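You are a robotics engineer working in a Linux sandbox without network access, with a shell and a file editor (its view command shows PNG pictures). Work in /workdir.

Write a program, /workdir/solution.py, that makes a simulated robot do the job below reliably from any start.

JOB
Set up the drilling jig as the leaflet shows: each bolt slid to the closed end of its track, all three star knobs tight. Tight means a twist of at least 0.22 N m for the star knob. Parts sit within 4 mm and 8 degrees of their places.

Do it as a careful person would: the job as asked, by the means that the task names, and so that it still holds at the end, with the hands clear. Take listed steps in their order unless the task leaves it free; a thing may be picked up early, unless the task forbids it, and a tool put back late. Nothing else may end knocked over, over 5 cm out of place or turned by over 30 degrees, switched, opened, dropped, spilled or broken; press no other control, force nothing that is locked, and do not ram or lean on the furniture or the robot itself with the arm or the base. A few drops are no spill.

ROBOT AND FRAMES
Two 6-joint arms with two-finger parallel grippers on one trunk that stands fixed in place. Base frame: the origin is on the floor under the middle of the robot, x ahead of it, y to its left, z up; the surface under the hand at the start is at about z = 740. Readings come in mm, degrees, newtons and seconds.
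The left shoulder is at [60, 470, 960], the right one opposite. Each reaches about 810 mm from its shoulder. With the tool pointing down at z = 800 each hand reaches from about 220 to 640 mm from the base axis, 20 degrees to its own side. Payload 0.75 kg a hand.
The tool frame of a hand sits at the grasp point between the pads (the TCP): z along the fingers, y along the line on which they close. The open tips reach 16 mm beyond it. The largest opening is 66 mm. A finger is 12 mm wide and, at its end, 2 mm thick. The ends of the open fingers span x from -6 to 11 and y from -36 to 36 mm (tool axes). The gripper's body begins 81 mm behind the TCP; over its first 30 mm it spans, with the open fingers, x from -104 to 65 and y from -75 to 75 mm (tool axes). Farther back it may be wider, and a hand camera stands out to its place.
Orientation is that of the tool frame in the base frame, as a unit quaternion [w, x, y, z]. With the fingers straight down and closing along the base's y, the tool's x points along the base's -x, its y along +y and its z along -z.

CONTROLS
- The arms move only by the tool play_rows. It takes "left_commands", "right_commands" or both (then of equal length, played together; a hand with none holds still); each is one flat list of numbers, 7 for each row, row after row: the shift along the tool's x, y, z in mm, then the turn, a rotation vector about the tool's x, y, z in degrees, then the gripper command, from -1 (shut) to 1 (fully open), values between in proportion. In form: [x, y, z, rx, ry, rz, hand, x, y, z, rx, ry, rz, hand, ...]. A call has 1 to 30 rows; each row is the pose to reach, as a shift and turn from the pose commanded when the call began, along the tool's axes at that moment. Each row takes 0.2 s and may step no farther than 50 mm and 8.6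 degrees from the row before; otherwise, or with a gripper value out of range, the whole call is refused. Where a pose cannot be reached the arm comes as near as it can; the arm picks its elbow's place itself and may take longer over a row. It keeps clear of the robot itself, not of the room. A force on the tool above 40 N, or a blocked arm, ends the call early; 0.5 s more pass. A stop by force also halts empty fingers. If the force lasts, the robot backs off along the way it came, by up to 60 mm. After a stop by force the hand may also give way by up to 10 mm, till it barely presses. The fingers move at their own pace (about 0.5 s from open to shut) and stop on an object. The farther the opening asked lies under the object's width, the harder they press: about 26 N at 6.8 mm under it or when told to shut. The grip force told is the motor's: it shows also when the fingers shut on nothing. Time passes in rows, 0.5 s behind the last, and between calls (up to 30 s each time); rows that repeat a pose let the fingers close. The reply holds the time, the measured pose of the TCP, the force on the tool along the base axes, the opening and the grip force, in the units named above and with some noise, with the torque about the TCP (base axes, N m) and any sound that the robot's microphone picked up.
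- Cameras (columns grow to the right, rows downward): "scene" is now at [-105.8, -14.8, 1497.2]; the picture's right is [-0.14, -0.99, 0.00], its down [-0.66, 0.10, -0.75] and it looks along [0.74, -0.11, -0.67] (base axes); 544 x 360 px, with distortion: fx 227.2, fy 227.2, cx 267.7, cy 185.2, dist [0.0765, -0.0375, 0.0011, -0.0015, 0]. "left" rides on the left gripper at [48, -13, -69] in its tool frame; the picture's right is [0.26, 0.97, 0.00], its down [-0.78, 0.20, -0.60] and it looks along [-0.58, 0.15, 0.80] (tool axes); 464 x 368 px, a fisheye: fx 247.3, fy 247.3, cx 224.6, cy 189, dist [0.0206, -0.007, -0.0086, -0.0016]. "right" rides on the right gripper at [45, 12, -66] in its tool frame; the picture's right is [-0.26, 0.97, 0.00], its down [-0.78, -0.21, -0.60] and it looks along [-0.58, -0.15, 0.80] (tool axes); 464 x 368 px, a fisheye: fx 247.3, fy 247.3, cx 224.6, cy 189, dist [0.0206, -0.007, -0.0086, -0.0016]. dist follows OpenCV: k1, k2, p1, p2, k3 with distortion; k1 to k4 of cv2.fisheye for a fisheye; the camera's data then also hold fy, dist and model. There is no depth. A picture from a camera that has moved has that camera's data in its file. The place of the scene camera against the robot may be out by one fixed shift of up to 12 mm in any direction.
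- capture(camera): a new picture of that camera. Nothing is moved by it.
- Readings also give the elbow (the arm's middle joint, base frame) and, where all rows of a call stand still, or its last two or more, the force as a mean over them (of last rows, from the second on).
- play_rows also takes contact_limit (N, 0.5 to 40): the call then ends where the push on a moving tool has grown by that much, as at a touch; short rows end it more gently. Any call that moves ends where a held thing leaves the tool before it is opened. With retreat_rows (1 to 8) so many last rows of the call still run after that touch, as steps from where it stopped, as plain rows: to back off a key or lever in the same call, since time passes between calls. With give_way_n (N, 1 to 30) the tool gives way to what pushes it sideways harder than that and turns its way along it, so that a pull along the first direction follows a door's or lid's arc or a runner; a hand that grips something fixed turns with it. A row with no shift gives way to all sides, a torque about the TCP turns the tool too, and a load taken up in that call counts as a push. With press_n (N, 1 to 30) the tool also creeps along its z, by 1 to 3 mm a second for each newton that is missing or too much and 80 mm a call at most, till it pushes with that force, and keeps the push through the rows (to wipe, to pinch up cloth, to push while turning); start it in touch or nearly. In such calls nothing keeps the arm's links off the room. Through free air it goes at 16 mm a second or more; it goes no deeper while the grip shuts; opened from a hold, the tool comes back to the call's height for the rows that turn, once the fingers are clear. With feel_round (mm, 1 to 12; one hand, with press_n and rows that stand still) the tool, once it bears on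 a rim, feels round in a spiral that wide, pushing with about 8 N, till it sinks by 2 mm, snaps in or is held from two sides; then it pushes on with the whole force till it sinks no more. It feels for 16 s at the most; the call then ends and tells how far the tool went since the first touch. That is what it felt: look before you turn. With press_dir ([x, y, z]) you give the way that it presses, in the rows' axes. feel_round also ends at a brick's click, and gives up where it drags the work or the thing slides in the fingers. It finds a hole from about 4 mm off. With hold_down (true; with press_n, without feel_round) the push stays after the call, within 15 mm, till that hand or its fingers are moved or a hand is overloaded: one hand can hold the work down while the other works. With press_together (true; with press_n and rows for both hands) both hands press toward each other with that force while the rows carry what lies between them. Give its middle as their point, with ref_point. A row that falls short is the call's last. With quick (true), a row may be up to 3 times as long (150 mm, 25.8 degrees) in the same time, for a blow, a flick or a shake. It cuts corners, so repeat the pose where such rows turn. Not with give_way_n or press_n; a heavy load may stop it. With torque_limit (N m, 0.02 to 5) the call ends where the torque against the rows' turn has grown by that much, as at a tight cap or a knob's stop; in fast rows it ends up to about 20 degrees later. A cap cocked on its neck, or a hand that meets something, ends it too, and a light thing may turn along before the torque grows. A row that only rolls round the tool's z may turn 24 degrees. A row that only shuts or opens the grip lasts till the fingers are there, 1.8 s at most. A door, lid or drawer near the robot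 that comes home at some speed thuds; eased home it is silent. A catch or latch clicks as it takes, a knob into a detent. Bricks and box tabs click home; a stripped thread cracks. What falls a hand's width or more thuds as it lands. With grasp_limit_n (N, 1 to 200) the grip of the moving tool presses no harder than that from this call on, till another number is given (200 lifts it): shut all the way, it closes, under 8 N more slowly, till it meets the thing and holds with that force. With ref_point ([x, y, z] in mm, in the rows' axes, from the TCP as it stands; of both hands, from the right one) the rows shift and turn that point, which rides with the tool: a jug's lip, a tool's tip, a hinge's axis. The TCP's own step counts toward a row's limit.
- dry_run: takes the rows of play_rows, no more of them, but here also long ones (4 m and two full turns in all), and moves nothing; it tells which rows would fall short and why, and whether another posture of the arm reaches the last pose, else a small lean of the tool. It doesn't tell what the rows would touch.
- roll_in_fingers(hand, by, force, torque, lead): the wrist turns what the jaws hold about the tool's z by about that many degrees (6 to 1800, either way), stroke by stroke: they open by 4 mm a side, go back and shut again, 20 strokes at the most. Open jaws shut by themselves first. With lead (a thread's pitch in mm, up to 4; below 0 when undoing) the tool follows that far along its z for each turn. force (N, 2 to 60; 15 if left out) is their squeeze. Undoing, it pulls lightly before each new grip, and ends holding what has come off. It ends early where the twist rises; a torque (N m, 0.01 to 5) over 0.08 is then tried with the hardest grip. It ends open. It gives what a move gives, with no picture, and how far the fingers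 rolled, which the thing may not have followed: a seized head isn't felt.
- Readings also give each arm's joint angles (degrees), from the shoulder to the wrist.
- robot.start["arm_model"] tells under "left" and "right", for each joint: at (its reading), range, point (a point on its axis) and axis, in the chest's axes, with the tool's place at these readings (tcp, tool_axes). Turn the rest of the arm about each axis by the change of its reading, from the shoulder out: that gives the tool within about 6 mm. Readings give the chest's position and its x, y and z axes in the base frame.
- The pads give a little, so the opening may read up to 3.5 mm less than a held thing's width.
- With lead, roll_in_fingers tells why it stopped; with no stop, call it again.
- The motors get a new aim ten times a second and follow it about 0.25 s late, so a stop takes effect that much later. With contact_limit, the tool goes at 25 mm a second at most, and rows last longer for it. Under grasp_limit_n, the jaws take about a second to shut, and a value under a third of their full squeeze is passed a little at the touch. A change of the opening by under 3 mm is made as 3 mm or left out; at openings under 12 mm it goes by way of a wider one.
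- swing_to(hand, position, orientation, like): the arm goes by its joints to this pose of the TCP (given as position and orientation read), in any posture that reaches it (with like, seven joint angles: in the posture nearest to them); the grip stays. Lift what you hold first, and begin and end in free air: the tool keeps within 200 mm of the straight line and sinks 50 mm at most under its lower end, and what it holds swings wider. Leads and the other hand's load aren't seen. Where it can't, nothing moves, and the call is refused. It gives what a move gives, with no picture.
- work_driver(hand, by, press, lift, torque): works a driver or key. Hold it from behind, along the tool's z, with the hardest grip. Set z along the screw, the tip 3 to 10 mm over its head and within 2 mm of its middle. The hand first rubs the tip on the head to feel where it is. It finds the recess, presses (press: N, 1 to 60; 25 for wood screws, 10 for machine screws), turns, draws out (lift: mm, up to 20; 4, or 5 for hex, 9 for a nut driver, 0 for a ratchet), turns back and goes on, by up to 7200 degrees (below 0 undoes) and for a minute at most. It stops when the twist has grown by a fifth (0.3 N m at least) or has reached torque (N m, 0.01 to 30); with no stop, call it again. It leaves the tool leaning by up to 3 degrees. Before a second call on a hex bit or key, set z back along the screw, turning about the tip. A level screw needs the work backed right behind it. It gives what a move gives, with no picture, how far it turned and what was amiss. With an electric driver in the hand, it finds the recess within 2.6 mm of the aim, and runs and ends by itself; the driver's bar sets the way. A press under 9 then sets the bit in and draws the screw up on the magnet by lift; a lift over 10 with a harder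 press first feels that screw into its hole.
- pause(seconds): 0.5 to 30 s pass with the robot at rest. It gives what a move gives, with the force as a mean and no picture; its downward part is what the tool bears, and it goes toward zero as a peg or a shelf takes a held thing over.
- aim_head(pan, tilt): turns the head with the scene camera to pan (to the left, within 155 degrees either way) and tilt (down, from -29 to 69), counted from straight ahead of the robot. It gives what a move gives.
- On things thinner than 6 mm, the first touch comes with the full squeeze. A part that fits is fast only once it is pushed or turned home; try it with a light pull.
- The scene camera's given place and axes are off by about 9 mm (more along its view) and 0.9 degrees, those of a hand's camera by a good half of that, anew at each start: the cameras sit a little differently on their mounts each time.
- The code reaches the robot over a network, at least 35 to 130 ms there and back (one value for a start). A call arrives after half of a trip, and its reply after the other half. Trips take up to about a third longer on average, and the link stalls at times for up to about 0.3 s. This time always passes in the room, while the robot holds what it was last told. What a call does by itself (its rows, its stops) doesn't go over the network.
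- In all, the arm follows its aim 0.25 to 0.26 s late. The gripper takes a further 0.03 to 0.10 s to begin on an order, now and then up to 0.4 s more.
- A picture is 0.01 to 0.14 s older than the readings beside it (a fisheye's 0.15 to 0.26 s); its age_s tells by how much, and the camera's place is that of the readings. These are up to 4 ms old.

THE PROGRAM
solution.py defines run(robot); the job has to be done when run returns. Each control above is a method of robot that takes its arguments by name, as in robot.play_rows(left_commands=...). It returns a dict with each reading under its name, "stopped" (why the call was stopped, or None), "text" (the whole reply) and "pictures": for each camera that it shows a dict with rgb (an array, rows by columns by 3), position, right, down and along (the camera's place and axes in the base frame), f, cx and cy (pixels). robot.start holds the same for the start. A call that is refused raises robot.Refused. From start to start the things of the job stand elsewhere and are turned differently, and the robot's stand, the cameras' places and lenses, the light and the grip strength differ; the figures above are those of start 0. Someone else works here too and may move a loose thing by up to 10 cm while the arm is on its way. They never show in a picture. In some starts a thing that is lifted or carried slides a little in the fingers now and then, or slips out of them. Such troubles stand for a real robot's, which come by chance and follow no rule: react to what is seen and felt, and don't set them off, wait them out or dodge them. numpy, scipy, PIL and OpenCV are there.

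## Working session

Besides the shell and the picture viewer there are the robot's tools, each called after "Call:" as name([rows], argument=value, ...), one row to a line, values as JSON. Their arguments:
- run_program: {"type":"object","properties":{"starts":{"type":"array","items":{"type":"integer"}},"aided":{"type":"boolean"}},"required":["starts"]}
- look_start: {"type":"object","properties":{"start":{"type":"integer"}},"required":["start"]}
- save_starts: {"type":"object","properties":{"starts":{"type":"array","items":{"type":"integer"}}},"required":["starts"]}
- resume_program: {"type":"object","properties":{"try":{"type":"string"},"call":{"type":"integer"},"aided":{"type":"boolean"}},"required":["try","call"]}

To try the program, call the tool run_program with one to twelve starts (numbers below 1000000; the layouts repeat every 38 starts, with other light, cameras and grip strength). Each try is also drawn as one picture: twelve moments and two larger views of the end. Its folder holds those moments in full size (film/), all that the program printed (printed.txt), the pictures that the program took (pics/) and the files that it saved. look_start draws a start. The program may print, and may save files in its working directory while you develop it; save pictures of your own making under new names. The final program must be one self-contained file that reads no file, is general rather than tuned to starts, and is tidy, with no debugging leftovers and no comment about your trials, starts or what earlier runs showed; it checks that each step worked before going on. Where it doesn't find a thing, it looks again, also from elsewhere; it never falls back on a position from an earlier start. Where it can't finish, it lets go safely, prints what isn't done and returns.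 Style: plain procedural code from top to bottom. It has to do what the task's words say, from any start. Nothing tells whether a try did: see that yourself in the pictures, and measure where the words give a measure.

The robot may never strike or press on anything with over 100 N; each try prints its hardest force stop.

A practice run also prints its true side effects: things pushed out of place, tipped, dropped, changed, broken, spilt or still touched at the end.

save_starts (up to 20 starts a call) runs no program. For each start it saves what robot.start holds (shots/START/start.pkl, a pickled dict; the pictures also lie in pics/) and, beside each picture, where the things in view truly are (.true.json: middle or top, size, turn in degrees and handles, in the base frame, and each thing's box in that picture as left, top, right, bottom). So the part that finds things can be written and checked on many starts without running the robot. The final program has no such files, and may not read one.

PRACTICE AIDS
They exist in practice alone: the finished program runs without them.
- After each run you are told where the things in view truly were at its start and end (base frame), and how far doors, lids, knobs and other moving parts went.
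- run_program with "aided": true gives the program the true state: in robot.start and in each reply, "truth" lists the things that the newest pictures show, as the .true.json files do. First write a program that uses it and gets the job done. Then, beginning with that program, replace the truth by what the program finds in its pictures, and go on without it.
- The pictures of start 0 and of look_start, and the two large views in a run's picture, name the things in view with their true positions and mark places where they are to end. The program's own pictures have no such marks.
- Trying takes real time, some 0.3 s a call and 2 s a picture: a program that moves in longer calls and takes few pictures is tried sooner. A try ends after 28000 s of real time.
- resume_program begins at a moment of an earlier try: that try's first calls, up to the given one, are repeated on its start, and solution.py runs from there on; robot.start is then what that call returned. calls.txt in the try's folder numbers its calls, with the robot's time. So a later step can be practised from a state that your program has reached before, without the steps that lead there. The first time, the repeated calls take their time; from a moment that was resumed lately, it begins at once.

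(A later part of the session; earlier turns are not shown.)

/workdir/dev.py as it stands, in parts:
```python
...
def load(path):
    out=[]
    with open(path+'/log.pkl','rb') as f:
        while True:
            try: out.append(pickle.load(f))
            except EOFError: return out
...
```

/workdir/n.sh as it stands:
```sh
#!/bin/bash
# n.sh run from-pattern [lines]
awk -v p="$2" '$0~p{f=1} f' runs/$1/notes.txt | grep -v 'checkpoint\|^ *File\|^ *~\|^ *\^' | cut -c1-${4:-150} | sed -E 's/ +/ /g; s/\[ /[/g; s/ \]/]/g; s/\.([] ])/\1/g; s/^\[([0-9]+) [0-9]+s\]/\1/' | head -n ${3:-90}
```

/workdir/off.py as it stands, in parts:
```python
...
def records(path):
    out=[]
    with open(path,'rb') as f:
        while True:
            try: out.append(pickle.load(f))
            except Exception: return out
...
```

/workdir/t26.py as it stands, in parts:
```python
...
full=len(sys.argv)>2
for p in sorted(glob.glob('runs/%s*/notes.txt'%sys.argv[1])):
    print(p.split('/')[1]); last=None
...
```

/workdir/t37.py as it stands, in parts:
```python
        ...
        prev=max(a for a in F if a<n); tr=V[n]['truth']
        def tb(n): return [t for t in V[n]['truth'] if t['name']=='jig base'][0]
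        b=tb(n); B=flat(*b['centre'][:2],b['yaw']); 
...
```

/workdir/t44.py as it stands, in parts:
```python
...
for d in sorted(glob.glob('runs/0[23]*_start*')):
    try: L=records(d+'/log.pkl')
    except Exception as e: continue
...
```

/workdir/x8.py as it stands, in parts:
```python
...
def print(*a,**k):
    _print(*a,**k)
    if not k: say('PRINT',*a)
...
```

View /workdir/runs/037_start23/film.png

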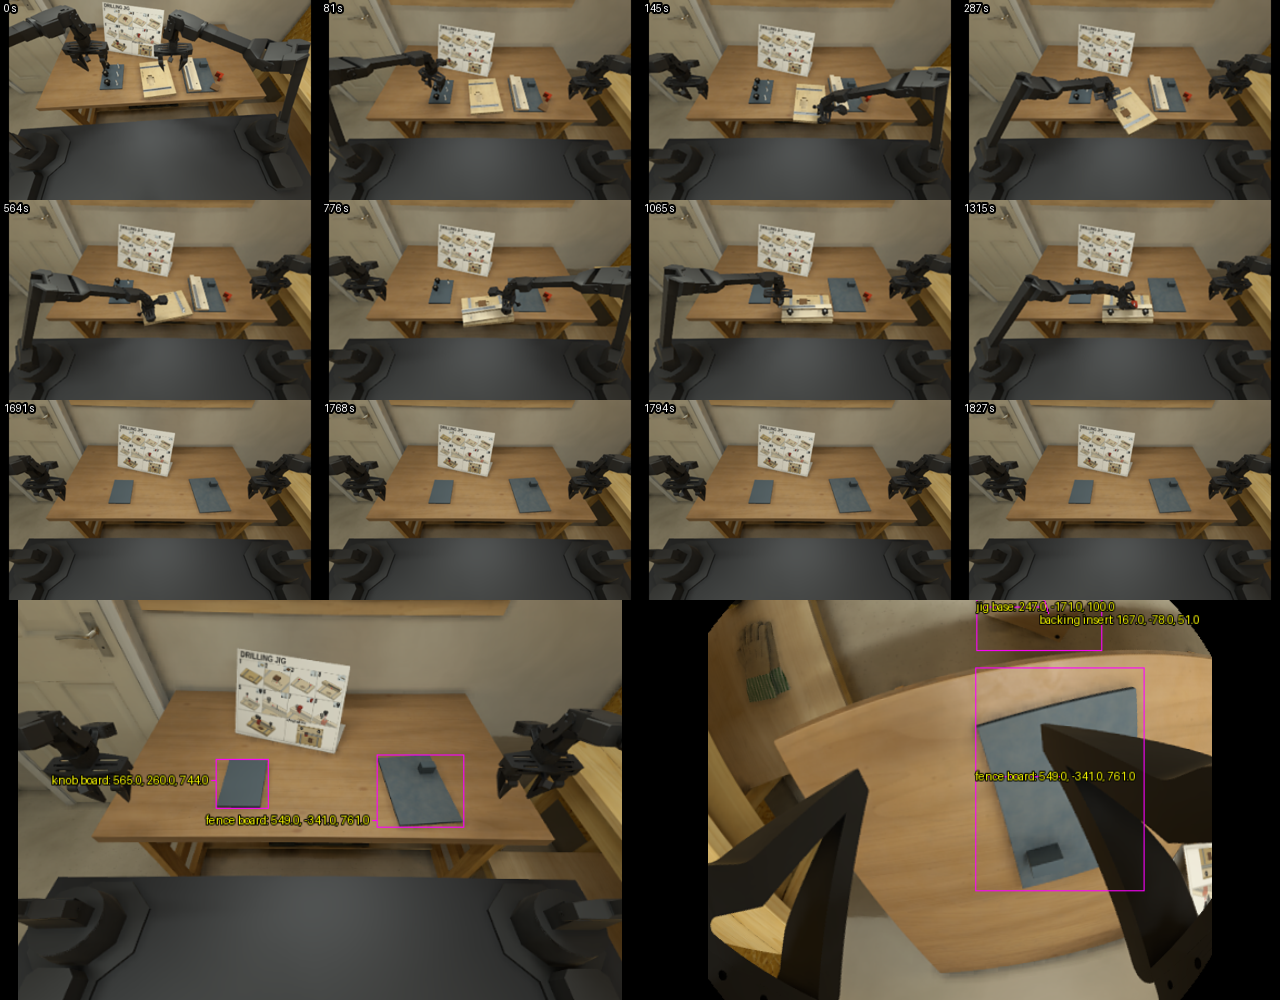

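```bash
cd /workdir; cat > t46.py <<'E'
from off import *
# true base track per run
for run in sorted(sum([glob.glob('runs/%s*'%r) for r in sys.argv[1:]],[])):
    L=records(run+'/log.pkl'); notes=open(run+'/notes.txt').read().split('\n')
    ck=sorted(glob.glob(run+'/ck_*.pkl')); edge=pickle.load(open(ck[0],'rb'))[1]['edge'] if ck else 0
    marks=[(int(l[1:].split()[0]),l.split('STEP the ')[1].replace('first ','1').replace('second ','2').replace('third ','3')[:3] if 'STEP' in l else 'D') for l in notes if 'STEP' in l or '] drag ' in l]+[(10**6,'end')]
    T=[(n,t) for n,name,k,r in L for t in (r.get('truth') or []) if name=='capture' and t['name']=='jig base']
    out=[]
    for m,w in marks:
        c=[t for n,t in T if n<=m]
        if c: t=c[-1]; out.append('%s %d,%d,%d'%(w,t['centre'][0]-edge,t['centre'][1],t['yaw']))
    print(run[5:],'edge',edge,' | '.join(out))
E
python t46.py 037 035; ./n.sh 037_start23 'STEP the third knob' 160 | grep -v "fence\|stop\|sink" | cut -c1-110 | tail -75
```

```text
035_start12 edge 300.0 D 176,-71,-27 | ins 116,-75,-65 | 1bo 116,-75,-65 | 2bo 116,-75,-65 | fen 118,-74,-65 | 1kn 118,-74,-65 | D 117,-69,-64 | 2kn 130,-64,-73 | 3bo 128,-68,-75 | 3bo 128,-68,-75 | 3bo 128,-68,-75 | 3bo 128,-68,-75 | 3bo 128,-68,-75 | 3bo 128,-68,-75 | 3bo 128,-68,-75 | 3bo 128,-68,-75 | 3bo 128,-68,-75 | 3bo 128,-68,-75 | 3bo 128,-68,-75 | 3bo 128,-68,-75 | 3bo 128,-68,-75 | 3bo 128,-68,-75 | end 128,-68,-75
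035_start13 edge 294.0 D 233,29,89 | D 151,17,98 | ins 113,23,93 | D 114,24,93 | 1bo 103,18,95 | 2bo 103,17,95 | fen 103,17,95 | 1kn 86,31,87 | 2kn 69,18,83 | 3bo 67,21,83 | sto 67,21,83 | 3kn 67,21,83 | 3kn 67,21,83 | end 48,-3,78
035_start14 edge 297.0 D 168,12,89 | ins 105,-17,92 | 1bo 105,-17,92 | 2bo 105,-17,92 | fen 105,-17,92 | 1kn 105,-17,92 | 2kn 104,-19,92 | 3bo 98,-15,93 | sto 98,-15,93 | 3kn 98,-15,93 | end 93,-24,92
035_start15 edge 249.0 D 193,193,172 | ins 123,123,-166 | 1bo 126,134,-167 | 2bo 127,134,-167 | D 127,134,-167 | fen 110,121,-167 | 1kn 110,121,-167 | 2kn 111,120,-168 | D 109,121,-169 | 3bo 109,121,-169 | sto 109,121,-169 | 3bo 109,121,-169 | sto 109,121,-169 | 3kn 109,121,-169 | end 109,122,-168
037_start16 edge 297.0 D 217,26,-54 | D 116,18,-82 | ins 110,16,-85 | 1bo 110,16,-85 | D 110,16,-85 | 2bo 88,-4,-86 | fen 88,-4,-86 | 1kn 88,-4,-86 | 2kn 85,-3,-85 | 3bo 83,-4,-85 | sto 83,-4,-85 | 3kn 83,-4,-85 | end 68,13,-84
037_start17 edge 297.0 D 179,51,-177 | ins 131,92,-167 | ins 131,92,-167 | 1bo 131,92,-167 | 2bo 131,91,-167 | fen 131,91,-167 | D 131,91,-167 | D 146,106,156 | D 149,101,156 | D 139,104,153 | D 123,107,148 | D 134,84,139 | 1kn 124,80,142 | D 124,80,142 | D 116,87,140 | 1kn 117,82,140 | 2kn 100,75,133 | 3bo 98,74,133 | sto 98,74,133 | 3bo 98,74,133 | sto 98,74,133 | 3bo 100,71,133 | 3bo 100,71,133 | 3bo 100,71,133 | 3bo 100,71,133 | 3bo 100,71,133 | 3bo 100,71,133 | 3bo 100,71,133 | 3bo 100,71,133 | sto 100,71,133 | 3bo 100,71,133 | 3bo 100,71,133 | 3bo 100,71,133 | 3bo 100,71,133 | end 100,71,133
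037_start18 edge 291.0 D 193,54,34 | ins 95,41,74 | 1bo 95,42,74 | 2bo 94,42,74 | fen 93,41,74 | 1kn 93,41,74 | 2kn 88,45,72 | 2kn 88,45,72 | 3bo 76,45,76 | sto 76,45,76 | 3kn 76,45,76 | end 75,45,75
037_start19 edge 297.0 D 213,10,99 | ins 121,6,83 | 1bo 121,6,83 | D 119,5,82 | 2bo 89,44,83 | fen 88,45,83 | 1kn 88,45,83 | 2kn 79,49,79 | 3bo 62,53,84 | sto 62,53,84 | 3kn 62,52,84 | end 59,52,83
037_start20 edge 300.0 D 228,46,5 | D 94,21,13 | ins 92,20,12 | 1bo 92,20,12 | D 92,20,12 | 2bo 84,24,14 | fen 84,24,14 | 1kn 84,24,14 | 2kn 78,30,11 | D 77,31,11 | D 77,31,11 | 3bo 88,74,8 | sto 88,74,8 | 3kn 88,74,8 | end 80,81,4
037_start21 edge 294.0 D 214,-3,4 | ins 96,-27,23 | 1bo 96,-27,23 | D 96,-27,23 | 2bo 81,71,70 | fen 81,71,70 | 1kn 81,71,70 | 2kn 78,71,69 | 3bo 67,75,72 | sto 67,75,73 | 3kn 67,75,73 | end 59,76,70
037_start22 edge 243.0 D 213,63,-167 | ins 167,83,-121 | 1bo 168,84,-120 | 2bo 169,84,-120 | fen 169,84,-120 | 1kn 169,84,-120 | 1kn 169,84,-120 | 2kn 173,81,-122 | 3bo 164,77,-126 | sto 164,77,-126 | 3kn 164,77,-126 | end 163,79,-125
037_start23 edge 336.0 D 186,-35,-174 | ins 126,-73,176 | D 126,-73,176 | 1bo 73,-64,-150 | D 73,-65,-150 | D 106,-33,169 | D 48,-24,140 | 1bo 89,-34,104 | 2bo 89,-34,104 | fen 89,-34,104 | 1kn 89,-34,104 | D 58,-47,95 | 2kn 80,-47,90 | 3bo 78,-47,90 | 3bo 78,-50,90 | sto 78,-50,90 | 3kn 78,-50,90 | end -89,-171,61
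037_start24 edge 297.0 D 202,25,-109 | ins 125,54,-109 | 1bo 124,54,-109 | 2bo 124,54,-109 | fen 125,54,-109 | fen 148,83,-99 | 1kn 148,83,-99 | D 148,84,-99 | 2kn 115,28,-99 | 3bo 110,25,-100 | 3bo 110,25,-100 | sto 110,25,-100 | 3kn 110,25,-100 | end 110,30,-100
037_start25 edge 297.0 D 206,-39,160 | ins 93,-61,101 | ins 93,-61,101 | ins 93,-61,101 | 1bo 91,-62,101 | 2bo 91,-62,101 | fen 91,-62,101 | 1kn 91,-62,101 | 2kn 74,-73,96 | 3bo 74,-73,96 | sto 74,-73,96 | 3kn 74,-73,96 | end 46,-117,89
037_start26 edge 300.0 D 164,-46,-93 | ins 115,-69,-74 | 1bo 116,-69,-74 | 2bo 116,-69,-74 | fen 116,-69,-74 | 1kn 116,-69,-74 | 2kn 118,-65,-76 | 3bo 122,-65,-75 | sto 122,-65,-74 | D 122,-65,-74 | 3kn 103,-84,-75 | 3kn 103,-84,-75 | 3kn 103,-84,-75 | 3kn 103,-84,-75 | 3kn 103,-84,-75 | 3kn 103,-84,-75 | 3kn 103,-84,-75 | 3kn 103,-84,-75 | 3kn 103,-84,-75 | 3kn 103,-84,-75 | 3kn 103,-84,-75 | 3kn 103,-84,-75 | 3kn 103,-84,-75 | 3kn 103,-84,-75 | 3kn 103,-84,-75 | 3kn 103,-84,-75 | end 103,-84,-75
037_start27 edge 294.0 D 212,74,-75 | ins 126,84,-111 | 1bo 126,84,-111 | 2bo 126,84,-111 | fen 126,84,-111 | 1kn 126,84,-111 | D 122,88,-108 | D 123,86,-109 | 2kn 114,69,-108 | 3bo 114,69,-108 | sto 114,69,-108 | 3kn 114,69,-108 | end 103,81,-104
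887 base [0.2 0.7 -1.4 -0.6 -0.2 1.9] 0.51 [4.1 5.1]
887 knob [0.9 0.5 6 0.2 0.5 31.8] 0.53 [4.6 0.3]
889 hold [-0.1 -0.1 -0.7 0.1 0 0.1] to go 4.53 idle 0.08
891 stroke 140.83 0.07 35.7
894 base [-4.6 5.7 -1.2 -0.7 -0 -1] 0.51 [4.3 5]
894 knob [0.1 0.1 4.9 0.2 0.6 -0.4] 0.63 [4.1 0]
897 hold [-0.1 -0.1 -0.5 0.1 -0.3 0.3] to go 4.07 idle 0.06
899 stroke 140.08 0.03 35.7
902 base [-4.7 5.5 -1.5 -0.5 -0.1 -0.9] 0.51 [4.1 5.2]
902 knob [0.1 0 4.1 -0.1 0.8 0.3] 0.64 [4.1 0.2]
904 hold [0.3 -0 0.4 0.1 -0.2 0] to go 4.13 idle 0.02
906 stroke 140.03 0.05 35.7
909 base [-2.4 1.9 -1.1 -0.7 -0.4 -0.3] 0.55 [4.2 5.7]
909 knob [0.4 0.2 3 0.1 0.6 2] 0.68 [4.1 0.3]
912 hold [0.2 -1.9 1 -0.9 0.4 0.2] to go 4.09 idle 0.04
914 stroke 140.14 0.04 35.7
917 base [-5 4.3 -1.4 -0.6 -0.3 -0.5] 0.54 [4.4 5.6]
917 knob [-0.1 -0.1 1.7 -0.1 0.6 2.7] 0.65 [4.1 0.1]
921 hold [-0.3 0.2 0.2 0 -0.3 0.1] to go 4.04 idle 0.11
923 stroke 140.45 0.05 35.7
926 base [-2.5 0.7 -1.4 -0.8 -0.4 -0.5] 0.56 [4.3 5.9]
926 knob [0.6 0.1 0.7 -0.1 0.4 1.3] 0.68 [4.5 0.1]
929 hold [-1.3 -1.7 0.9 -0.9 -0 0.1] to go 4.47 idle 0.11
931 stroke 140.55 0.08 35.7
934 base [-1.9 2.7 -1.6 -0.8 -0.5 -0.1] 0.54 [4.3 5.6]
934 knob [0.5 0.3 -0.3 -0.2 0.3 5.9] 0.65 [4.2 0.4]
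938 hold [-0.6 -0.5 0.5 0.4 0.4 -0] to go 4.24 idle 0.09
940 stroke 86.34 -0.32 35.7
941 twist 88.56 0.31 35.7
942 twist 92.67 0.54 35.7
945 base [-3.6 1.2 -1.7 -0.7 -0.3 -1.7] 0.56 [4.2 6]
945 knob [0.5 0.1 -0.2 -0.1 0.6 -9.5] 0.66 [4.3 0]
949 hold [0.2 -0.2 -1.1 0.1 -0 -0.2] to go 4.29 idle 0.04
954 base [-3.4 7.8 -1.5 -0.8 -0.3 4.3] 0.52 [4.3 5.3]
954 knob [1.6 0.5 -0.3 -0.1 -0 25.3] 0.58 [5.4 0.5]
958 hold [-0.8 0.3 0.2 0.2 0 0.1] to go 5.42 idle 0.1
960 stroke 25.24 -0.3 35.7
961 twist 27.73 0.34 35.7
962 twist 31.19 0.57 35.7
965 base [-2.4 3.5 -1.7 -0.9 -0.4 -0.7] 0.53 [4.2 5.6]
965 knob [0.7 -0 -0.4 -0.2 0.4 -9.4] 0.68 [4.6 0]
968 hold [0.4 0 -0.1 -1 0.3 0.1] to go 4.55 idle 0.04
973 base [-3.3 2.8 -2.1 -0.8 -0.2 -0.5] 0.54 [4.4 5.6]
973 knob [1.3 0.4 -0.4 -0.1 0.1 24] 0.58 [5.1 0.4]
976 hold [-0.2 -0.1 -1.2 -0.2 -0.2 -0.2] to go 5.13 idle 0.02
978 stroke 26.53 -0.24 36.5
979 twist 29.8 0.04 36.5
980 twist 33.81 0.04 36.5
981 twist 37.17 0.4 36.5
984 base [-1.3 1.3 -2 -0.8 -0.2 1.4] 0.56 [4.2 6]
984 knob [0.5 0.1 0 -0.3 0.6 -9.7] 0.66 [4.6 0.1]
988 hold [-0.9 -1.4 -1.2 -0.1 0.2 -0.1] to go 4.59 idle 0.06
993 base [-5.5 8.3 -2 -0.9 -0.1 1.3] 0.51 [4.3 4.8]
993 knob [1.3 0.4 -0.3 -0.1 0.4 26.3] 0.6 [4.9 0.6]
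997 hold [-0.1 -0.9 0.2 -0 0 -0] to go 4.85 idle 0.09
999 stroke 20.01 -0.26 35.7
1000 twist 22.83 0.12 35.7
1001 twist 26.12 0.5 35.7
1004 base [-1.4 3 -1.9 -1.1 -0.3 0.8] 0.53 [4.2 5.5]
1004 knob [0.3 0.1 0.1 -0.2 0.7 -9.2] 0.65 [4.2 0.1]
1007 hold [0.1 -0.2 -1.1 -0.1 -0.1 0.2] to go 4.15 idle 0.08
1012 base [-4 3.4 -2.1 -1.3 -0.2 0.1] 0.51 [4.1 5.3]
1012 knob [1.5 0.4 -0.2 0.2 0.3 27.9] 0.6 [5.5 0.5]
1015 hold [-1.2 -0.5 -0.4 -0.7 1.4 -0.1] to go 5.43 idle 0.12
1017 stroke 21.51 -0.29 35.7
1018 twist 24.47 0.05 35.7
1019 twist 27.12 0.55 35.7
1021 <play_rows> thud, thud, thud
1022 base [5.9 1.6 -0.8 0.1 -0.2 0.2] 0.07 [1 0.7]
1022 PRINT Trouble: the base is not where it was
1026 base [3.9 2.4 -0.4 0.1 -0.1 -0.9] 0.07 [1 0.7]
1030 base [-10.5 -1.3 -0.2 -0 -0 -0.6] 0.04 [1.3 0.1]
1030 PRINT Trouble: the base is not where it was
1032 base [2.4 -1 -0.1 -0 -0 0.7] 0.02 [0.3 0.1]
1036 base [-3.3 0.7 1.8 -0.3 0.1 -0.6] 0.04 [1.3 0.1]
```

```bash
cd /workdir; ./n.sh 037_start23 'STEP the first knob' 76 | grep -v "sink\|load\|loose\|twist" | cut -c1-100 | awk '{printf "%s | ", $0} /stroke/{print ""}'; echo; ./n.sh 037_start23 'push 0 1.27' 14
```

```text
358 STEP the first knob | 358 take knob left cost 6.31 grip 7 lean 41.01 to (array([481., -90., 766]), 0) | 364 took True w 35.7 | 369 take knob right cost 0.2 grip 0 lean 0.0 to None | 379 took True w 35.7 | 381 base [-1.1 0.1 -0.1 -0.8 0.7 -0] 0.67 [8.5 5.8] | 381 fence [0.5 1.8 -0.1 0.1 -0.1 -0.1] 0.72 | 385 base [1.8 -0.9 0.4 -0.5 0.2 -0] 0.7 [8.1 6.7] | 385 fence [0.4 2 -0.3 0.1 -0 -0.1] 0.81 | 385 hover 0 0 0 [-3.3 -1.9 3.5 -0.5 0.1 0.1] | 390 base [-2.2 0.8 -0.6 -0.4 0.6 -0.1] 0.7 [8.1 6.5] | 390 fence [0.5 2 -0.2 0.1 -0 -0.1] 0.78 | 390 hover 0 0 0 [-1.2 0.9 4.1 0 0.2 -0] | 400 base [1 0.1 -0.7 -0.1 0.5 0.5] 0.66 [7.6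 6.4] | 400 fence [0.3 1.4 -0.2 0.1 0.1 0.2] 0.77 | 400 leads [-7.2] [-1.6 -0.1 6.8 -0.2 -0.2 -0.9] | 401 pressing [2.6 -0.3 5.6 0.2 -0.5 -0.8] 0.54 -58.16 | 405 base [2.6 3.5 -0.4 -1.3 0.9 2.5] 0.73 [8.2 7] | 405 fence [0.5 0.4 0.2 0.1 0 0.1] 0.72 | 405 knob [-0.5 -0.8 5.2 0.5 0.6 15.8] 0.71 [-0.1 -0.6] | 409 hold [-0.5 -0.4 -1.6 -0.3 0.1 -0] to go 0.46 idle 0.07 | 411 stroke 140.44 0.07 35.7 | 
414 base [-1.3 0 -1 -1.1 0.9 -1] 0.73 [8.1 6.3] | 414 fence [0.6 0.6 0.2 0.1 0.1 0.1] 0.72 | 414 knob [-0.2 -0.5 4.6 0.5 0.1 39.7] 0.78 [0.3 -0.1] | 418 hold [-0.7 -0.2 2.1 0.5 0.3 -0.2] to go -0.05 idle 0.08 | 420 stroke 140.52 0.13 35.7 | 
423 base [0.8 6.1 -0.7 -0.3 1 -0.4] 0.62 [7.5 5.4] | 423 fence [-0.3 0.3 0.1 0.1 0.1 0.6] 0.73 | 423 knob [0.4 -1.3 2.6 -0.1 0.1 40.3] 0.75 [-0.1 -2.1] | 426 hold [0.2 0.1 1.2 -0.1 -0.2 0.1] to go 2.08 idle 0.03 | 428 stroke 140.79 0.07 35.7 | 
431 base [2.1 6.8 -0.8 -0.1 1 0.4] 0.66 [7.2 5.8] | 431 fence [-0.5 0.3 0.1 0 0.1 0.7] 0.79 | 431 knob [0.2 -1.1 1.4 -0.1 0.2 42.9] 0.78 [-0.6 -2] | 435 hold [-0.1 -0.2 -0.1 -0.2 0.1 -0.1] to go 2.01 idle 0.08 | 437 stroke 140.39 0.13 35.7 | 
440 base [-5.3 -0.5 -0.8 -0.1 0.9 -4.7] 0.64 [6.9 5.8] | 440 fence [-0.8 0.4 0.2 -0 -0 0.8] 0.77 | 440 knob [0.4 -0.8 0.3 -0.3 0.4 44.1] 0.79 [-0.6 -1.8] | 442 hold [-0.2 -0.2 -0.1 -0.1 0 0] to go 1.74 idle 0.1 | 444 stroke 140.42 0.08 35.7 | 
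447 base [-0.1 7.9 -1.2 -0.2 1.1 0.6] 0.64 [7 5.8] | 447 fence [-0.9 0.4 0.2 -0 -0 0.8] 0.76 | 447 knob [0.4 -1.1 -0.6 -0.3 0.4 46.8] 0.77 [-0.7 -2.1] | 451 hold [-0.6 -0.9 -0.6 0.1 0.1 0] to go 2.04 idle 0.07 | 453 stroke 140.87 0.08 35.7 | 
456 base [1.3 5.3 -1.5 -0.2 0.6 -2.1] 0.64 [6.7 5.4] | 456 fence [-0.5 0.6 0.2 0 0 0.7] 0.77 | 456 knob [0.1 0.2 -2.2 0 0.5 50] 0.78 [-0.7 -0.4] | 460 hold [-1.2 0.2 1.1 0.2 -0.5 0.1] to go 0.38 idle 0.08 | 462 <play_rows> stopped in row 17 (right hand): the torque grew by the amount asked  | 462 stroke 36.15 -0.44 35.7 | 
468 base [-1.7 4.4 -1.9 -0.2 0.5 -1.1] 0.67 [7.2 6] | 468 fence [-0.5 0.5 0.1 0 0 0.7] 0.77 | 468 knob [0.2 1.2 -1.5 -0.1 0.2 25.5] 0.8 [-0.6 0.5] | 469 true insert [19 -42 20] -180 1; fence [0 45 40] 2 1; bolt [-100 64 37] -6 1; bolt [100 68 36] -1 | 469 place cost 2.56 staying 7.19 | 469 drag [384.2 -49.9 740] 98.03 -> [451 -49.9 740] 98.03 | 472 base [-1.5 -4.9 -1.7 0.1 0.2 -1.9] 0.44 [2.5 6.1] | 
644 push 0 1.27 25.89
646 base [-0.5 -0.5 0.6 -0.5 0.7 -0.6] 0.67 [5.8 7.5]
646 fence [-0 -0.1 -0.2 0.1 0 0.1] 0.77
646 in track [-0 -172.5 0 0.1 -0.1 -0] 0.71
655 base [-3.1 1.4 -1.7 -0.3 0.1 0.4] 0.66 [4.1 7.6]
655 fence [-0.7 -1.1 -0.1 -0 0 0.5] 0.7
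661 base [-1.4 1.8 -1.2 0.7 0 -0.1] 0.66 [4.7 7.6]
661 fence [-1.1 -0 -0.2 0.1 0 0.8] 0.72
661 in track [0.3 -3.4 -0.3 -0.3 0.3 -0] 0.66
668 base [-0.6 -2.1 -1.6 -0.4 0 0.2] 0.67 [4 7.5]
668 fence [-0.6 -0.9 -0.1 -0 0 0.4] 0.71
674 base [0.4 1.8 -1.3 0.5 0.1 -0.2] 0.65 [4.5 7.6]
674 fence [-1.5 -0.7 -0.2 0.1 0 1.1] 0.71
674 in track [0.3 -3.6 -0.3 -0.2 0.3 0] 0.68
```

```bash
cd /workdir; cat v.py | head -30; python v.py 037_start23 894,1004,660,717 2.2 130 y 2
```

```text
from off import *
# v.py run n,n,n [scale half] : crops round the tool tip with fits
run=sys.argv[1]; ns=[int(x) for x in sys.argv[2].split(',')]
scale=float(sys.argv[3]) if len(sys.argv)>3 else 1; half=int(sys.argv[4]) if len(sys.argv)>4 else 0
nofit=len(sys.argv)>5 and sys.argv[5]=='n'; cols=int(sys.argv[6]) if len(sys.argv)>6 else 3
V={v['n']:v for v in views(run)}; F=records(f'runs/{run}/fits.pkl'); ims=[]
for n in ns:
    v=ready(V[n]); m=[] if nofit else [(BASE if k=='base' else KINDS[k],T) for a,k,T in F if a==n]
    ims.append(draw(v,m,scale,spot(v['tool'],0,0,30) if half else None,half))
save('tmp/a.png',tile(ims,min(cols,len(ims))))Traceback (most recent call last):
  File "/workdir/v.py", line 8, in <module>
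    v=ready(V[n]); m=[] if nofit else [(BASE if k=='base' else KINDS[k],T) for a,k,T in F if a==n]
            ~^^^
KeyError: 660
```

View /workdir/tmp/a.png

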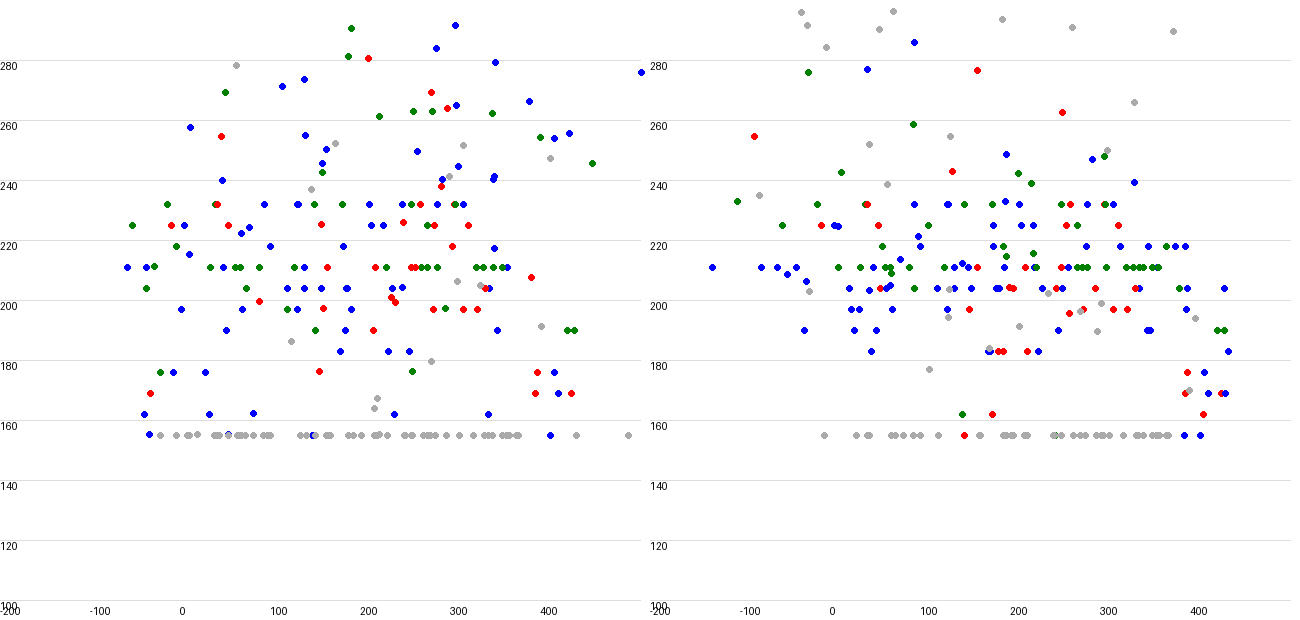

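```bash
cd /workdir; python v.py 037_start23 468,894,661,717 1.4 0 y 2
```

```text
(no output)
```

View /workdir/tmp/a.png

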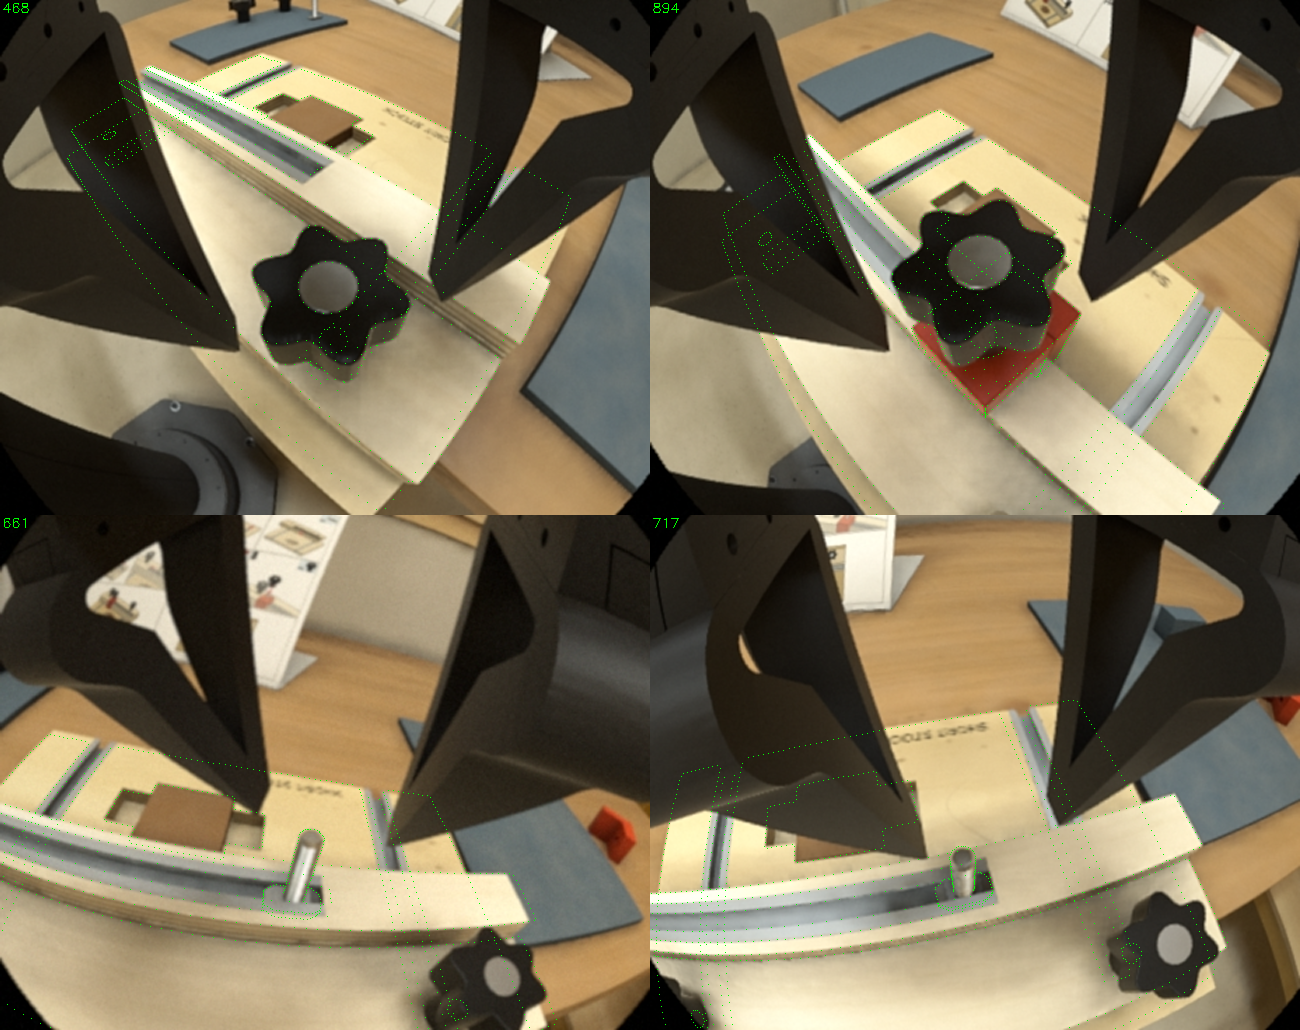

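```bash
cd /workdir; for d in runs/037_start* runs/035_start* runs/032_start*; do echo -n "${d:5} "; grep "true insert" $d/notes.txt | tail -1 | sed -E 's/.*true insert//; s/ +/ /g; s/\[ /[/g' | cut -c1-230; done
```

```text
037_start16  [21 -42 20] -180 0; fence [1 48 42] 0 0; stop [-38 15 52] 2 0; bolt [-100 67 39] -6 0; bolt [100 68 39] -6 0; bolt [-39 22 71] 84 0; knob [-100 67 62] -163 0; knob [-39 22 94] -35 0; knob [100 68 62] -151 0;
037_start17  [21 -42 21] 90 1; fence [1 42 41] 4 1; stop [-36 7 52] 3 1; bolt [-100 55 39] 175 1; bolt [100 69 37] 175 1; bolt [-37 14 71] 94 1; knob [-100 56 63] 66 1; knob [100 69 60] 22 1;
037_start18  [20 -41 22] 90 1; fence [-1 49 41] 1 1; stop [-40 16 51] 0 1; bolt [100 69 39] 175 1; bolt [-101 67 37] -5 1; knob [100 69 62] -97 1; knob [-40 23 94] -159 1; knob [-101 68 60] 146 1;
037_start19  [20 -41 21] -180 1; fence [0 48 41] 1 1; stop [-40 16 51] 2 1; bolt [-39 23 70] -96 1; bolt [100 69 39] -6 1; bolt [-100 68 37] -180 1; knob [-101 68 61] -29 1; knob [-39 23 94] -157 1; knob [99 70 62] 140 1;
037_start20  [19 -41 20] -90 1; fence [1 47 41] -1 1; stop [-39 16 50] -1 1; bolt [100 67 39] -6 1; bolt [-99 69 37] -6 1; bolt [-39 23 69] -97 1; knob [100 67 62] 81 1; knob [-100 69 60] 52 1; knob [-40 23 93] -94 1;
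037_start21  [19 -42 22] 90 1; fence [1 48 41] 0 1; stop [-40 15 51] -1 1; bolt [-100 68 36] 175 1; bolt [-40 22 70] 89 1; knob [99 69 63] 28 1; knob [-102 68 60] -6 1; knob [-40 23 94] 83 1;
037_start22  [20 -42 20] -90 0; fence [1 48 42] 0 0; stop [-39 16 52] 0 0; bolt [-99 68 39] -6 0; bolt [-39 23 71] 84 0; bolt [100 68 39] -6 0; knob [100 68 62] 25 0; knob [-99 68 62] -36 0; knob [-39 23 94] -39 0;
037_start23  [20 -42 20] -180 1; fence [1 46 40] 2 1; stop [-39 11 51] -1 1; bolt [-100 64 37] -6 1; bolt [101 68 37] 173 1; bolt [-39 19 69] 92 1; knob [-100 64 61] -32 1; knob [101 68 60] -64 1;
037_start24  [20 -42 20] -90 0; fence [1 49 42] 0 0; stop [-39 16 52] -1 0; bolt [-40 22 71] 84 0; bolt [101 69 39] -2 0; bolt [-100 69 39] 174 0; knob [101 69 62] -153 0; knob [-100 69 62] 142 0; knob [-40 22 94] -97 0;
037_start25  [20 -42 20] -180 1; fence [0 47 40] 1 1; stop [-39 14 51] 1 1; bolt [-100 66 37] 175 1; bolt [100 69 37] 174 1; knob [100 69 60] 83 1; knob [-100 67 60] 163 1; knob [-39 22 93] 144 1;
037_start26  [20 -42 20] -1 0; fence [1 48 42] 0 0; stop [-40 13 52] -1 0; bolt [-99 68 39] -6 0; bolt [101 66 39] -6 0; bolt [-39 21 70] 90 0; knob [-99 68 62] 53 0; knob [101 66 62] 146 0;
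037_start27  [20 -42 20] -180 0; fence [0 47 42] 1 0; stop [-40 15 52] 1 0; bolt [-100 67 39] -5 0; bolt [99 68 39] -6 0; bolt [-40 22 71] 84 0; knob [-100 67 62] -168 0; knob [99 68 62] -95 0; knob [-40 22 94] 140 0;
035_start12  [20 -43 20] -90 0; fence [1 49 42] 1 0; bolt [-100 66 39] -5 0; knob [-100 66 62] 115 0; knob [99 69 62] -152 0;
035_start13  [20 -42 22] -180 1; fence [0 48 41] 0 1; stop [-39 16 51] 0 1; bolt [-40 23 70] 85 1; bolt [100 68 39] -6 1; bolt [-100 68 37] 175 1; knob [-40 23 94] -37 1; knob [99 69 62] 148 1; knob [-100 69 60] -93 1;
035_start14  [20 -43 20] -90 0; fence [1 48 42] 0 0; stop [-38 15 52] 1 0; bolt [-38 22 71] 84 0; bolt [-100 68 39] 174 0; bolt [100 68 39] 174 0; knob [-38 22 94] -102 0; knob [100 68 62] -152 0; knob [-100 68 62] -159 0;
035_start15  [20 -42 20] 90 0; fence [2 47 42] 0 0; stop [-39 14 52] 0 0; bolt [100 67 39] -6 0; bolt [-99 66 39] -6 0; bolt [-39 20 71] 87 0; knob [-39 20 94] -37 0; knob [-99 66 62] -126 0; knob [100 67 62] -100 0;
032_start0  [19 -41 20] -180 0; fence [0 47 42] 0 0; stop [-40 15 52] 0 0; bolt [-100 68 39] 175 0; bolt [-40 21 71] 84 0; knob [-100 68 62] -157 0; knob [-40 21 94] 16 0; knob [99 67 62] 108 0;
032_start1  [21 -42 20] -90 0; fence [1 48 42] 1 0; bolt [101 68 39] 173 0; bolt [-100 67 39] 174 0; knob [-100 67 62] 67 0; knob [101 68 62] -137 0;
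032_start10  [20 -42 19] 91 1; fence [1 48 41] 1 1; stop [-39 15 51] 1 1; bolt [-39 22 70] -98 1; bolt [-101 68 39] 0 1; bolt [100 68 37] -6 1; knob [-39 22 94] -8 1; knob [100 68 60] 18 1; knob [-101 68 62] -30 1;
032_start11  [20 -43 20] 0 0; fence [0 48 42] 0 0; stop [-40 15 52] 0 0; bolt [-100 68 39] 174 0; bolt [100 68 39] 174 0; bolt [-40 23 71] 84 0; knob [100 68 62] -47 0; knob [-100 68 62] 54 0; knob [-40 23 94] -38 0;
032_start2  [20 -42 20] -180 1; fence [1 48 40] 0 1; stop [-39 17 50] -1 1; bolt [100 69 36] -5 1; bolt [-99 68 36] 175 1; bolt [-39 24 69] 90 1; knob [-39 25 93] -166 1; knob [-99 69 60] 25 1; knob [100 70 60] 24 1;
032_start3  [20 -42 20] -180 0; fence [0 48 42] 1 0; stop [-40 15 52] 0 0; bolt [-40 22 71] -97 0; bolt [-101 68 39] 177 0; bolt [100 68 39] -5 0; knob [-101 68 62] -95 0; knob [-40 22 94] 113 0; knob [100 68 62] -34 0;
032_start4 032_start5  [20 -42 20] 0 0; fence [-1 45 42] -1 0; bolt [-100 68 39] -7 0; bolt [100 65 39] -6 0; knob [100 65 62] 93 0; knob [-100 68 62] 163 0;
032_start6  [19 -41 23] -90 3; bolt [-100 68 32] 178 3; bolt [-101 30 34] 178 3; bolt [100 68 38] 1 3;
032_start7  [20 -42 20] -90 0; fence [1 46 42] -1 0; stop [-39 15 52] -2 0; bolt [-40 21 71] -99 0; knob [-40 21 94] 52 0; knob [100 66 62] -157 0; knob [-99 69 62] -45 0;
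032_start8  [20 -41 20] 0 0; fence [0 47 42] -1 0; stop [-39 16 52] -1 0; bolt [-40 22 71] 80 0; knob [-99 69 62] -41 0; knob [101 67 62] 18 0; knob [-40 22 94] -133 0;
032_start9  [20 -42 20] -90 0; fence [0 47 42] 1 0; bolt [-100 66 39] 174 0; bolt [100 68 39] -6 0; bolt [-39 21 70] 90 0; knob [-100 66 62] -159 0; knob [100 68 62] -168 0;
```

```bash
cd /workdir; grep -n "STEP\|PRINT\|drag\|true\|SHORT\|LATE\|push\|take \|took\|seat" runs/037_start17/notes.txt | sed -E 's/ +/ /g; s/\[ /[/g; s/^[0-9]+:\[([0-9]+) [0-9]+s\]/\1/; s/; the commanded.*//; s/true insert[^;]*;/true/' | cut -c1-170 | awk '$1>330 && $1<1180'
```

```text
345 dragged to [444.1 101.6 740. ] 154.46
345 drag [444.1 101.6 740. ] 154.46 -> [397. 81.6 740. ] 134.46
358 dragged to [429.2 104.9 740. ] 150.64
358 drag [429.2 104.9 740. ] 150.64 -> [412. 64.9 740. ] 130.64
371 dragged to [436.6 79.9 740. ] 138.52
371 drag [436.6 79.9 740. ] 138.52 -> [412. 59.9 740. ] 138.52
384 dragged to [433.1 77.9 740. ] 145.89
384 STEP the first knob
384 PRINT Trouble: no knob can be brought to its place
394 drag [432.6 78.1 740. ] 145.87 -> [412. 78.1 740. ] 135.87
407 dragged to [419.4 82.9 740. ] 139.52
407 drag [419.4 82.9 740. ] 139.52 -> [412. 62.9 740. ] 139.52
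420 dragged to [420.5 78.5 740. ] 139.94
420 STEP the first knob
420 take knob left cost 7.11 grip 0 lean 0.48 to (array([342., -30., 740.]), 0)
426 took True w 35.8
431 take knob right cost 3.09 grip 0 lean 0.0 to None
440 took True w 35.8
443 LATE [-0.1 2.7 -5. 0. 2.9 0.4] [-0.1 -0.4 -0.7 0.5 0.1 -0.1] 4
553 true fence [1 42 41] 4 1; bolt [-99 57 39] 174 1; bolt [100 69 36] -180 1; knob [-99 57 63] 65 1;
553 STEP the second knob
553 take knob left cost 0.0 grip 0 lean 0.68 to None
562 took True w 35.8
645 true fence [1 42 41] 4 1; bolt [-100 55 39] 174 1; bolt [100 69 37] 175 1; knob [-100 56 63] 65 1; knob [100 69 60] 22 1;
645 STEP the third bolt
645 take bolt left cost 1.05 grip 3 lean 0.49 to None
653 took True w 6.2
690 push 0 0.03 2.0
707 true fence [1 42 41] 4 1; bolt [-100 55 39] 174 1; bolt [100 69 37] 175 1; bolt [-37 15 71] 94 1; knob [-100 56 63] 66 1; knob [100 69 60] 22 1;
707 STEP the stop
707 take stop right cost 5.16 grip 65 lean 2.68 to (array([338.9, -101.6, 751.1]), 44)
717 took True w 35.3
718 PRINT Trouble: the right arm was stopped (stopped in row 19 (right hand): the held thing left the tool
732 STEP the third bolt
732 push 0 0.64 12.16
735 true fence [1 42 41] 4 1; bolt [-100 55 39] 174 1; bolt [100 69 37] 175 1; bolt [-37 15 71] 94 1; knob [-100 56 63] 66 1; knob [100 69 60] 22 1;
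735 STEP the stop
735 take stop left cost 1.16 grip 62 lean 25.96 to None
743 took True w 35.3
868 seat [0.8 2.2 -1. 0.6 -0.3 2. ] 0.19
868 PRINT Trouble: the stop does not lie on its seat
917 STEP the third bolt
917 push 1 0.59 12.16
932 PRINT Trouble: the right arm was stopped (stopped in row 5 (right hand): the force on the tool passed its limit at 40 N (the readings are from after the stop)
984 STEP the third bolt
984 push 0 0.65 12.16
995 PRINT Trouble: the left arm was stopped (stopped in row 4 (left hand): the force on the tool passed its limit at 40 N (the readings are from after the stop)
1046 STEP the third bolt
1046 push 1 0.6 12.16
1062 PRINT Trouble: the right arm was stopped (stopped in row 5 (right hand): the force on the tool passed its limit at 40 N (the readings are from after the stop)
1114 STEP the third bolt
1114 push 0 0.65 12.16
1126 PRINT Trouble: the left arm was stopped (stopped in row 4 (left hand): the force on the tool passed its limit at 40 N (the readings are from after the stop)
1177 STEP the third bolt
1177 push 0 0.65 12.16
```

```bash
cd /workdir; grep "true" runs/037_start17/notes.txt | sed -n 4,5p | cut -c1-200; ./n.sh 037_start17 '^.(31[0-9]|32[0-9]) .*true' 30 | grep -v "parts" | cut -c1-110 ; ./n.sh 037_start17 '^.44[0-9] ' 85 | grep -v "sink\|load\|loose\|twist" | cut -c1-100 | awk '{printf "%s | ", $0} /stroke/{print ""}'
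```

```text
[303 498s]    true insert [ 20 -43  20] 91 0; fence [ 0 48 42] 0 0; bolt [-100   67   38] -180 0; bolt [99 68 38] -179 0;
[553 974s]    true insert [ 21 -42  21] 90 1; fence [ 1 42 41] 4 1; bolt [-99  57  39] 174 1; bolt [100  69  36] -180 1; knob [-99  57  63] 65 1;
440 took True w 35.8 | 442 base [3.1 -8.7 0.3 0.7 0.6 4.4] 0.52 [3.8 6.1] | 442 fence [0.7 -0.2 0.2 -0.1 -0.1 0.2] 0.73 | 443 LATE [-0.1 2.7 -5 0 2.9 0.4] [-0.1 -0.4 -0.7 0.5 0.1 -0.1] 4 | 446 base [0.2 -0.2 1.7 0.7 0.4 0] 0.49 [4.5 5.8] | 446 fence [0.3 -0.1 0.2 -0 -0.1 0] 0.67 | 446 hover 0 0 0 [-0.2 -0.6 1.8 -0.2 -0.5 0.3] | 455 base [-0 -1 0.4 0.6 0.4 0] 0.53 [4.8 6.2] | 455 fence [0.3 0.1 0.2 -0.1 -0.1 0.1] 0.7 | 455 leads [-8] [-0.6 -0.1 6 -0.7 -0.3 -0] | 456 pressing [0.7 0.8 6.6 0.2 -0.9 -0.1] 0.91 -95.25 | 460 base [1.7 5.7 -6.2 0.5 0.9 1.7] 0.59 [6.7 5.7] | 460 fence [0.2 0.1 0.2 -0.1 -0 0.4] 0.72 | 460 knob [0.5 -0.3 4.9 -0.1 0.2 39.4] 0.73 [0.5 -0.8] | 463 hold [0.3 -0.2 -6.1 -0.3 0.5 -0.1] to go 0.87 idle 0.08 | 465 stroke 140.17 0.04 32.5 | 
468 base [1.5 1 1.1 0.4 0.9 -1.6] 0.54 [7.2 5.1] | 468 fence [0.2 0.5 0.2 -0.1 -0 0.3] 0.64 | 468 knob [0.3 0.2 4.2 0.2 0.3 7.8] 0.69 [0.4 0.2] | 471 hold [-0.1 -0.2 -0.1 0.3 -0.2 0.1] to go -0.2 idle 0.1 | 473 stroke 140.29 0.05 35.8 | 
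476 base [0.2 -0.5 -0.9 0.5 1 -2.1] 0.58 [6.3 5.9] | 476 fence [0.1 0.3 0.2 -0.1 -0 0.4] 0.7 | 476 knob [0.2 0.8 3 0.1 0.1 7.8] 0.73 [0.2 0.5] | 480 hold [-0.6 0.3 1.5 -0.1 -0.5 0] to go -0.45 idle 0.08 | 482 stroke 140.22 0.09 35.8 | 
485 base [3 3.9 -0.4 0.4 1.1 0.7] 0.58 [7.2 5.7] | 485 fence [-1.2 -0.1 0.2 -0.1 -0 0.9] 0.7 | 485 knob [0.1 -0.2 1.5 -0.1 0.1 69.8] 0.71 [-1.4 -1.8] | 488 hold [0.1 0.2 0.2 -0.1 -0.8 0] to go 1.75 idle 0.08 | 490 stroke 140.1 0.05 35.8 | 
493 base [1.8 3.3 -0.3 0.4 1.1 -0.3] 0.59 [7.2 5.7] | 493 fence [-1.2 -0.1 0.2 -0.1 -0 0.9] 0.73 | 493 knob [0.1 0.9 0.7 -0.1 0.3 70.1] 0.7 [-1.4 -0.7] | 497 hold [-0.9 -0.5 3.1 0 0.5 -0.2] to go 0.65 idle 0.06 | 499 stroke 140.21 0.05 35.8 | 
502 base [-0.2 0 0.1 0.4 0.9 -1.9] 0.57 [5.5 5.7] | 502 fence [-1 0.2 0.2 -0.1 -0.1 0.8] 0.67 | 502 knob [0.2 -0.5 -0.3 -0.1 0.6 69.6] 0.77 [-1.2 -1.7] | 506 hold [0.9 0.6 -0.1 0 -0.2 -0.1] to go 1.56 idle 0.14 | 508 stroke 140.67 0.08 35.8 | 
511 base [0.4 1 0.2 0.4 1 -1.9] 0.59 [7.2 5.8] | 511 fence [-1.1 0 0.2 -0.1 -0 0.9] 0.73 | 511 knob [0.1 -0.6 -1.3 0 0.2 12.2] 0.73 [-1.3 -2.1] | 515 hold [-0.2 -0.7 0.2 -0.2 -0.2 0.3] to go 1.95 idle 0.15 | 517 stroke 139.92 0.14 35.8 | 
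520 base [1.9 2.7 0.2 0.1 0.9 0.5] 0.56 [7.2 5.5] | 520 fence [-1.1 0.2 0.2 -0.1 -0 0.8] 0.68 | 520 knob [0.4 -0.6 -1.8 -0.3 0.1 16.4] 0.68 [-1 -1.8] | 523 hold [-0.1 -0 5 -0.4 0.2 0.3] to go 1.67 idle 0.09 | 525 <play_rows> stopped in row 11 (right hand): the torque grew by the amount asked  | 525 stroke -39.1 -0.43 35.8 | 
532 base [0.1 3 0.9 0.6 1 -0.4] 0.59 [7.2 5.8] | 532 fence [-1 -0 0.3 -0.1 -0 0.8] 0.71 | 532 knob [0 -1.1 -1.7 -0.2 0.1 -0.6] 0.76 [-1.3 -2.6] | 535 hold [0.3 -0.5 1.5 -1.2 0.3 -0.1] to go 2.39 idle 0.06 | 540 base [0.2 -0.3 -0.2 0.2 1.1 -0.8] 0.6 [7.2 5.9] | 540 fence [-1 0.2 0.2 -0.1 -0 0.9] 0.71 | 540 knob [0.6 1.3 -1.8 -0.2 0.1 27.9] 0.74 [-0.7 0.1] | 544 hold [1.1 -1.8 -0.8 -0.4 -0.8 -0.5] to go -0.17 idle 0.1 | 546 <play_rows> stopped in row 12 (right hand): the torque grew by the amount asked  | 546 stroke 23.94 -0.45 35.8 | 
552 base [-0.6 0.3 -0.2 0.4 1.1 -0.6] 0.58 [7.1 5.9] | 552 fence [-1 0.2 0.3 -0.1 -0.1 0.9] 0.68 | 552 knob [0.1 0.3 -2 -0.2 0.1 1.4] 0.73 [-1.2 -1] | 553 true insert [21 -42 21] 90 1; fence [1 42 41] 4 1; bolt [-99 57 39] 174 1; bolt [100 69 36] -180 | 553 STEP the second knob | 553 take knob left cost 0.0 grip 0 lean 0.68 to None | 562 took True w 35.8 | 
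```

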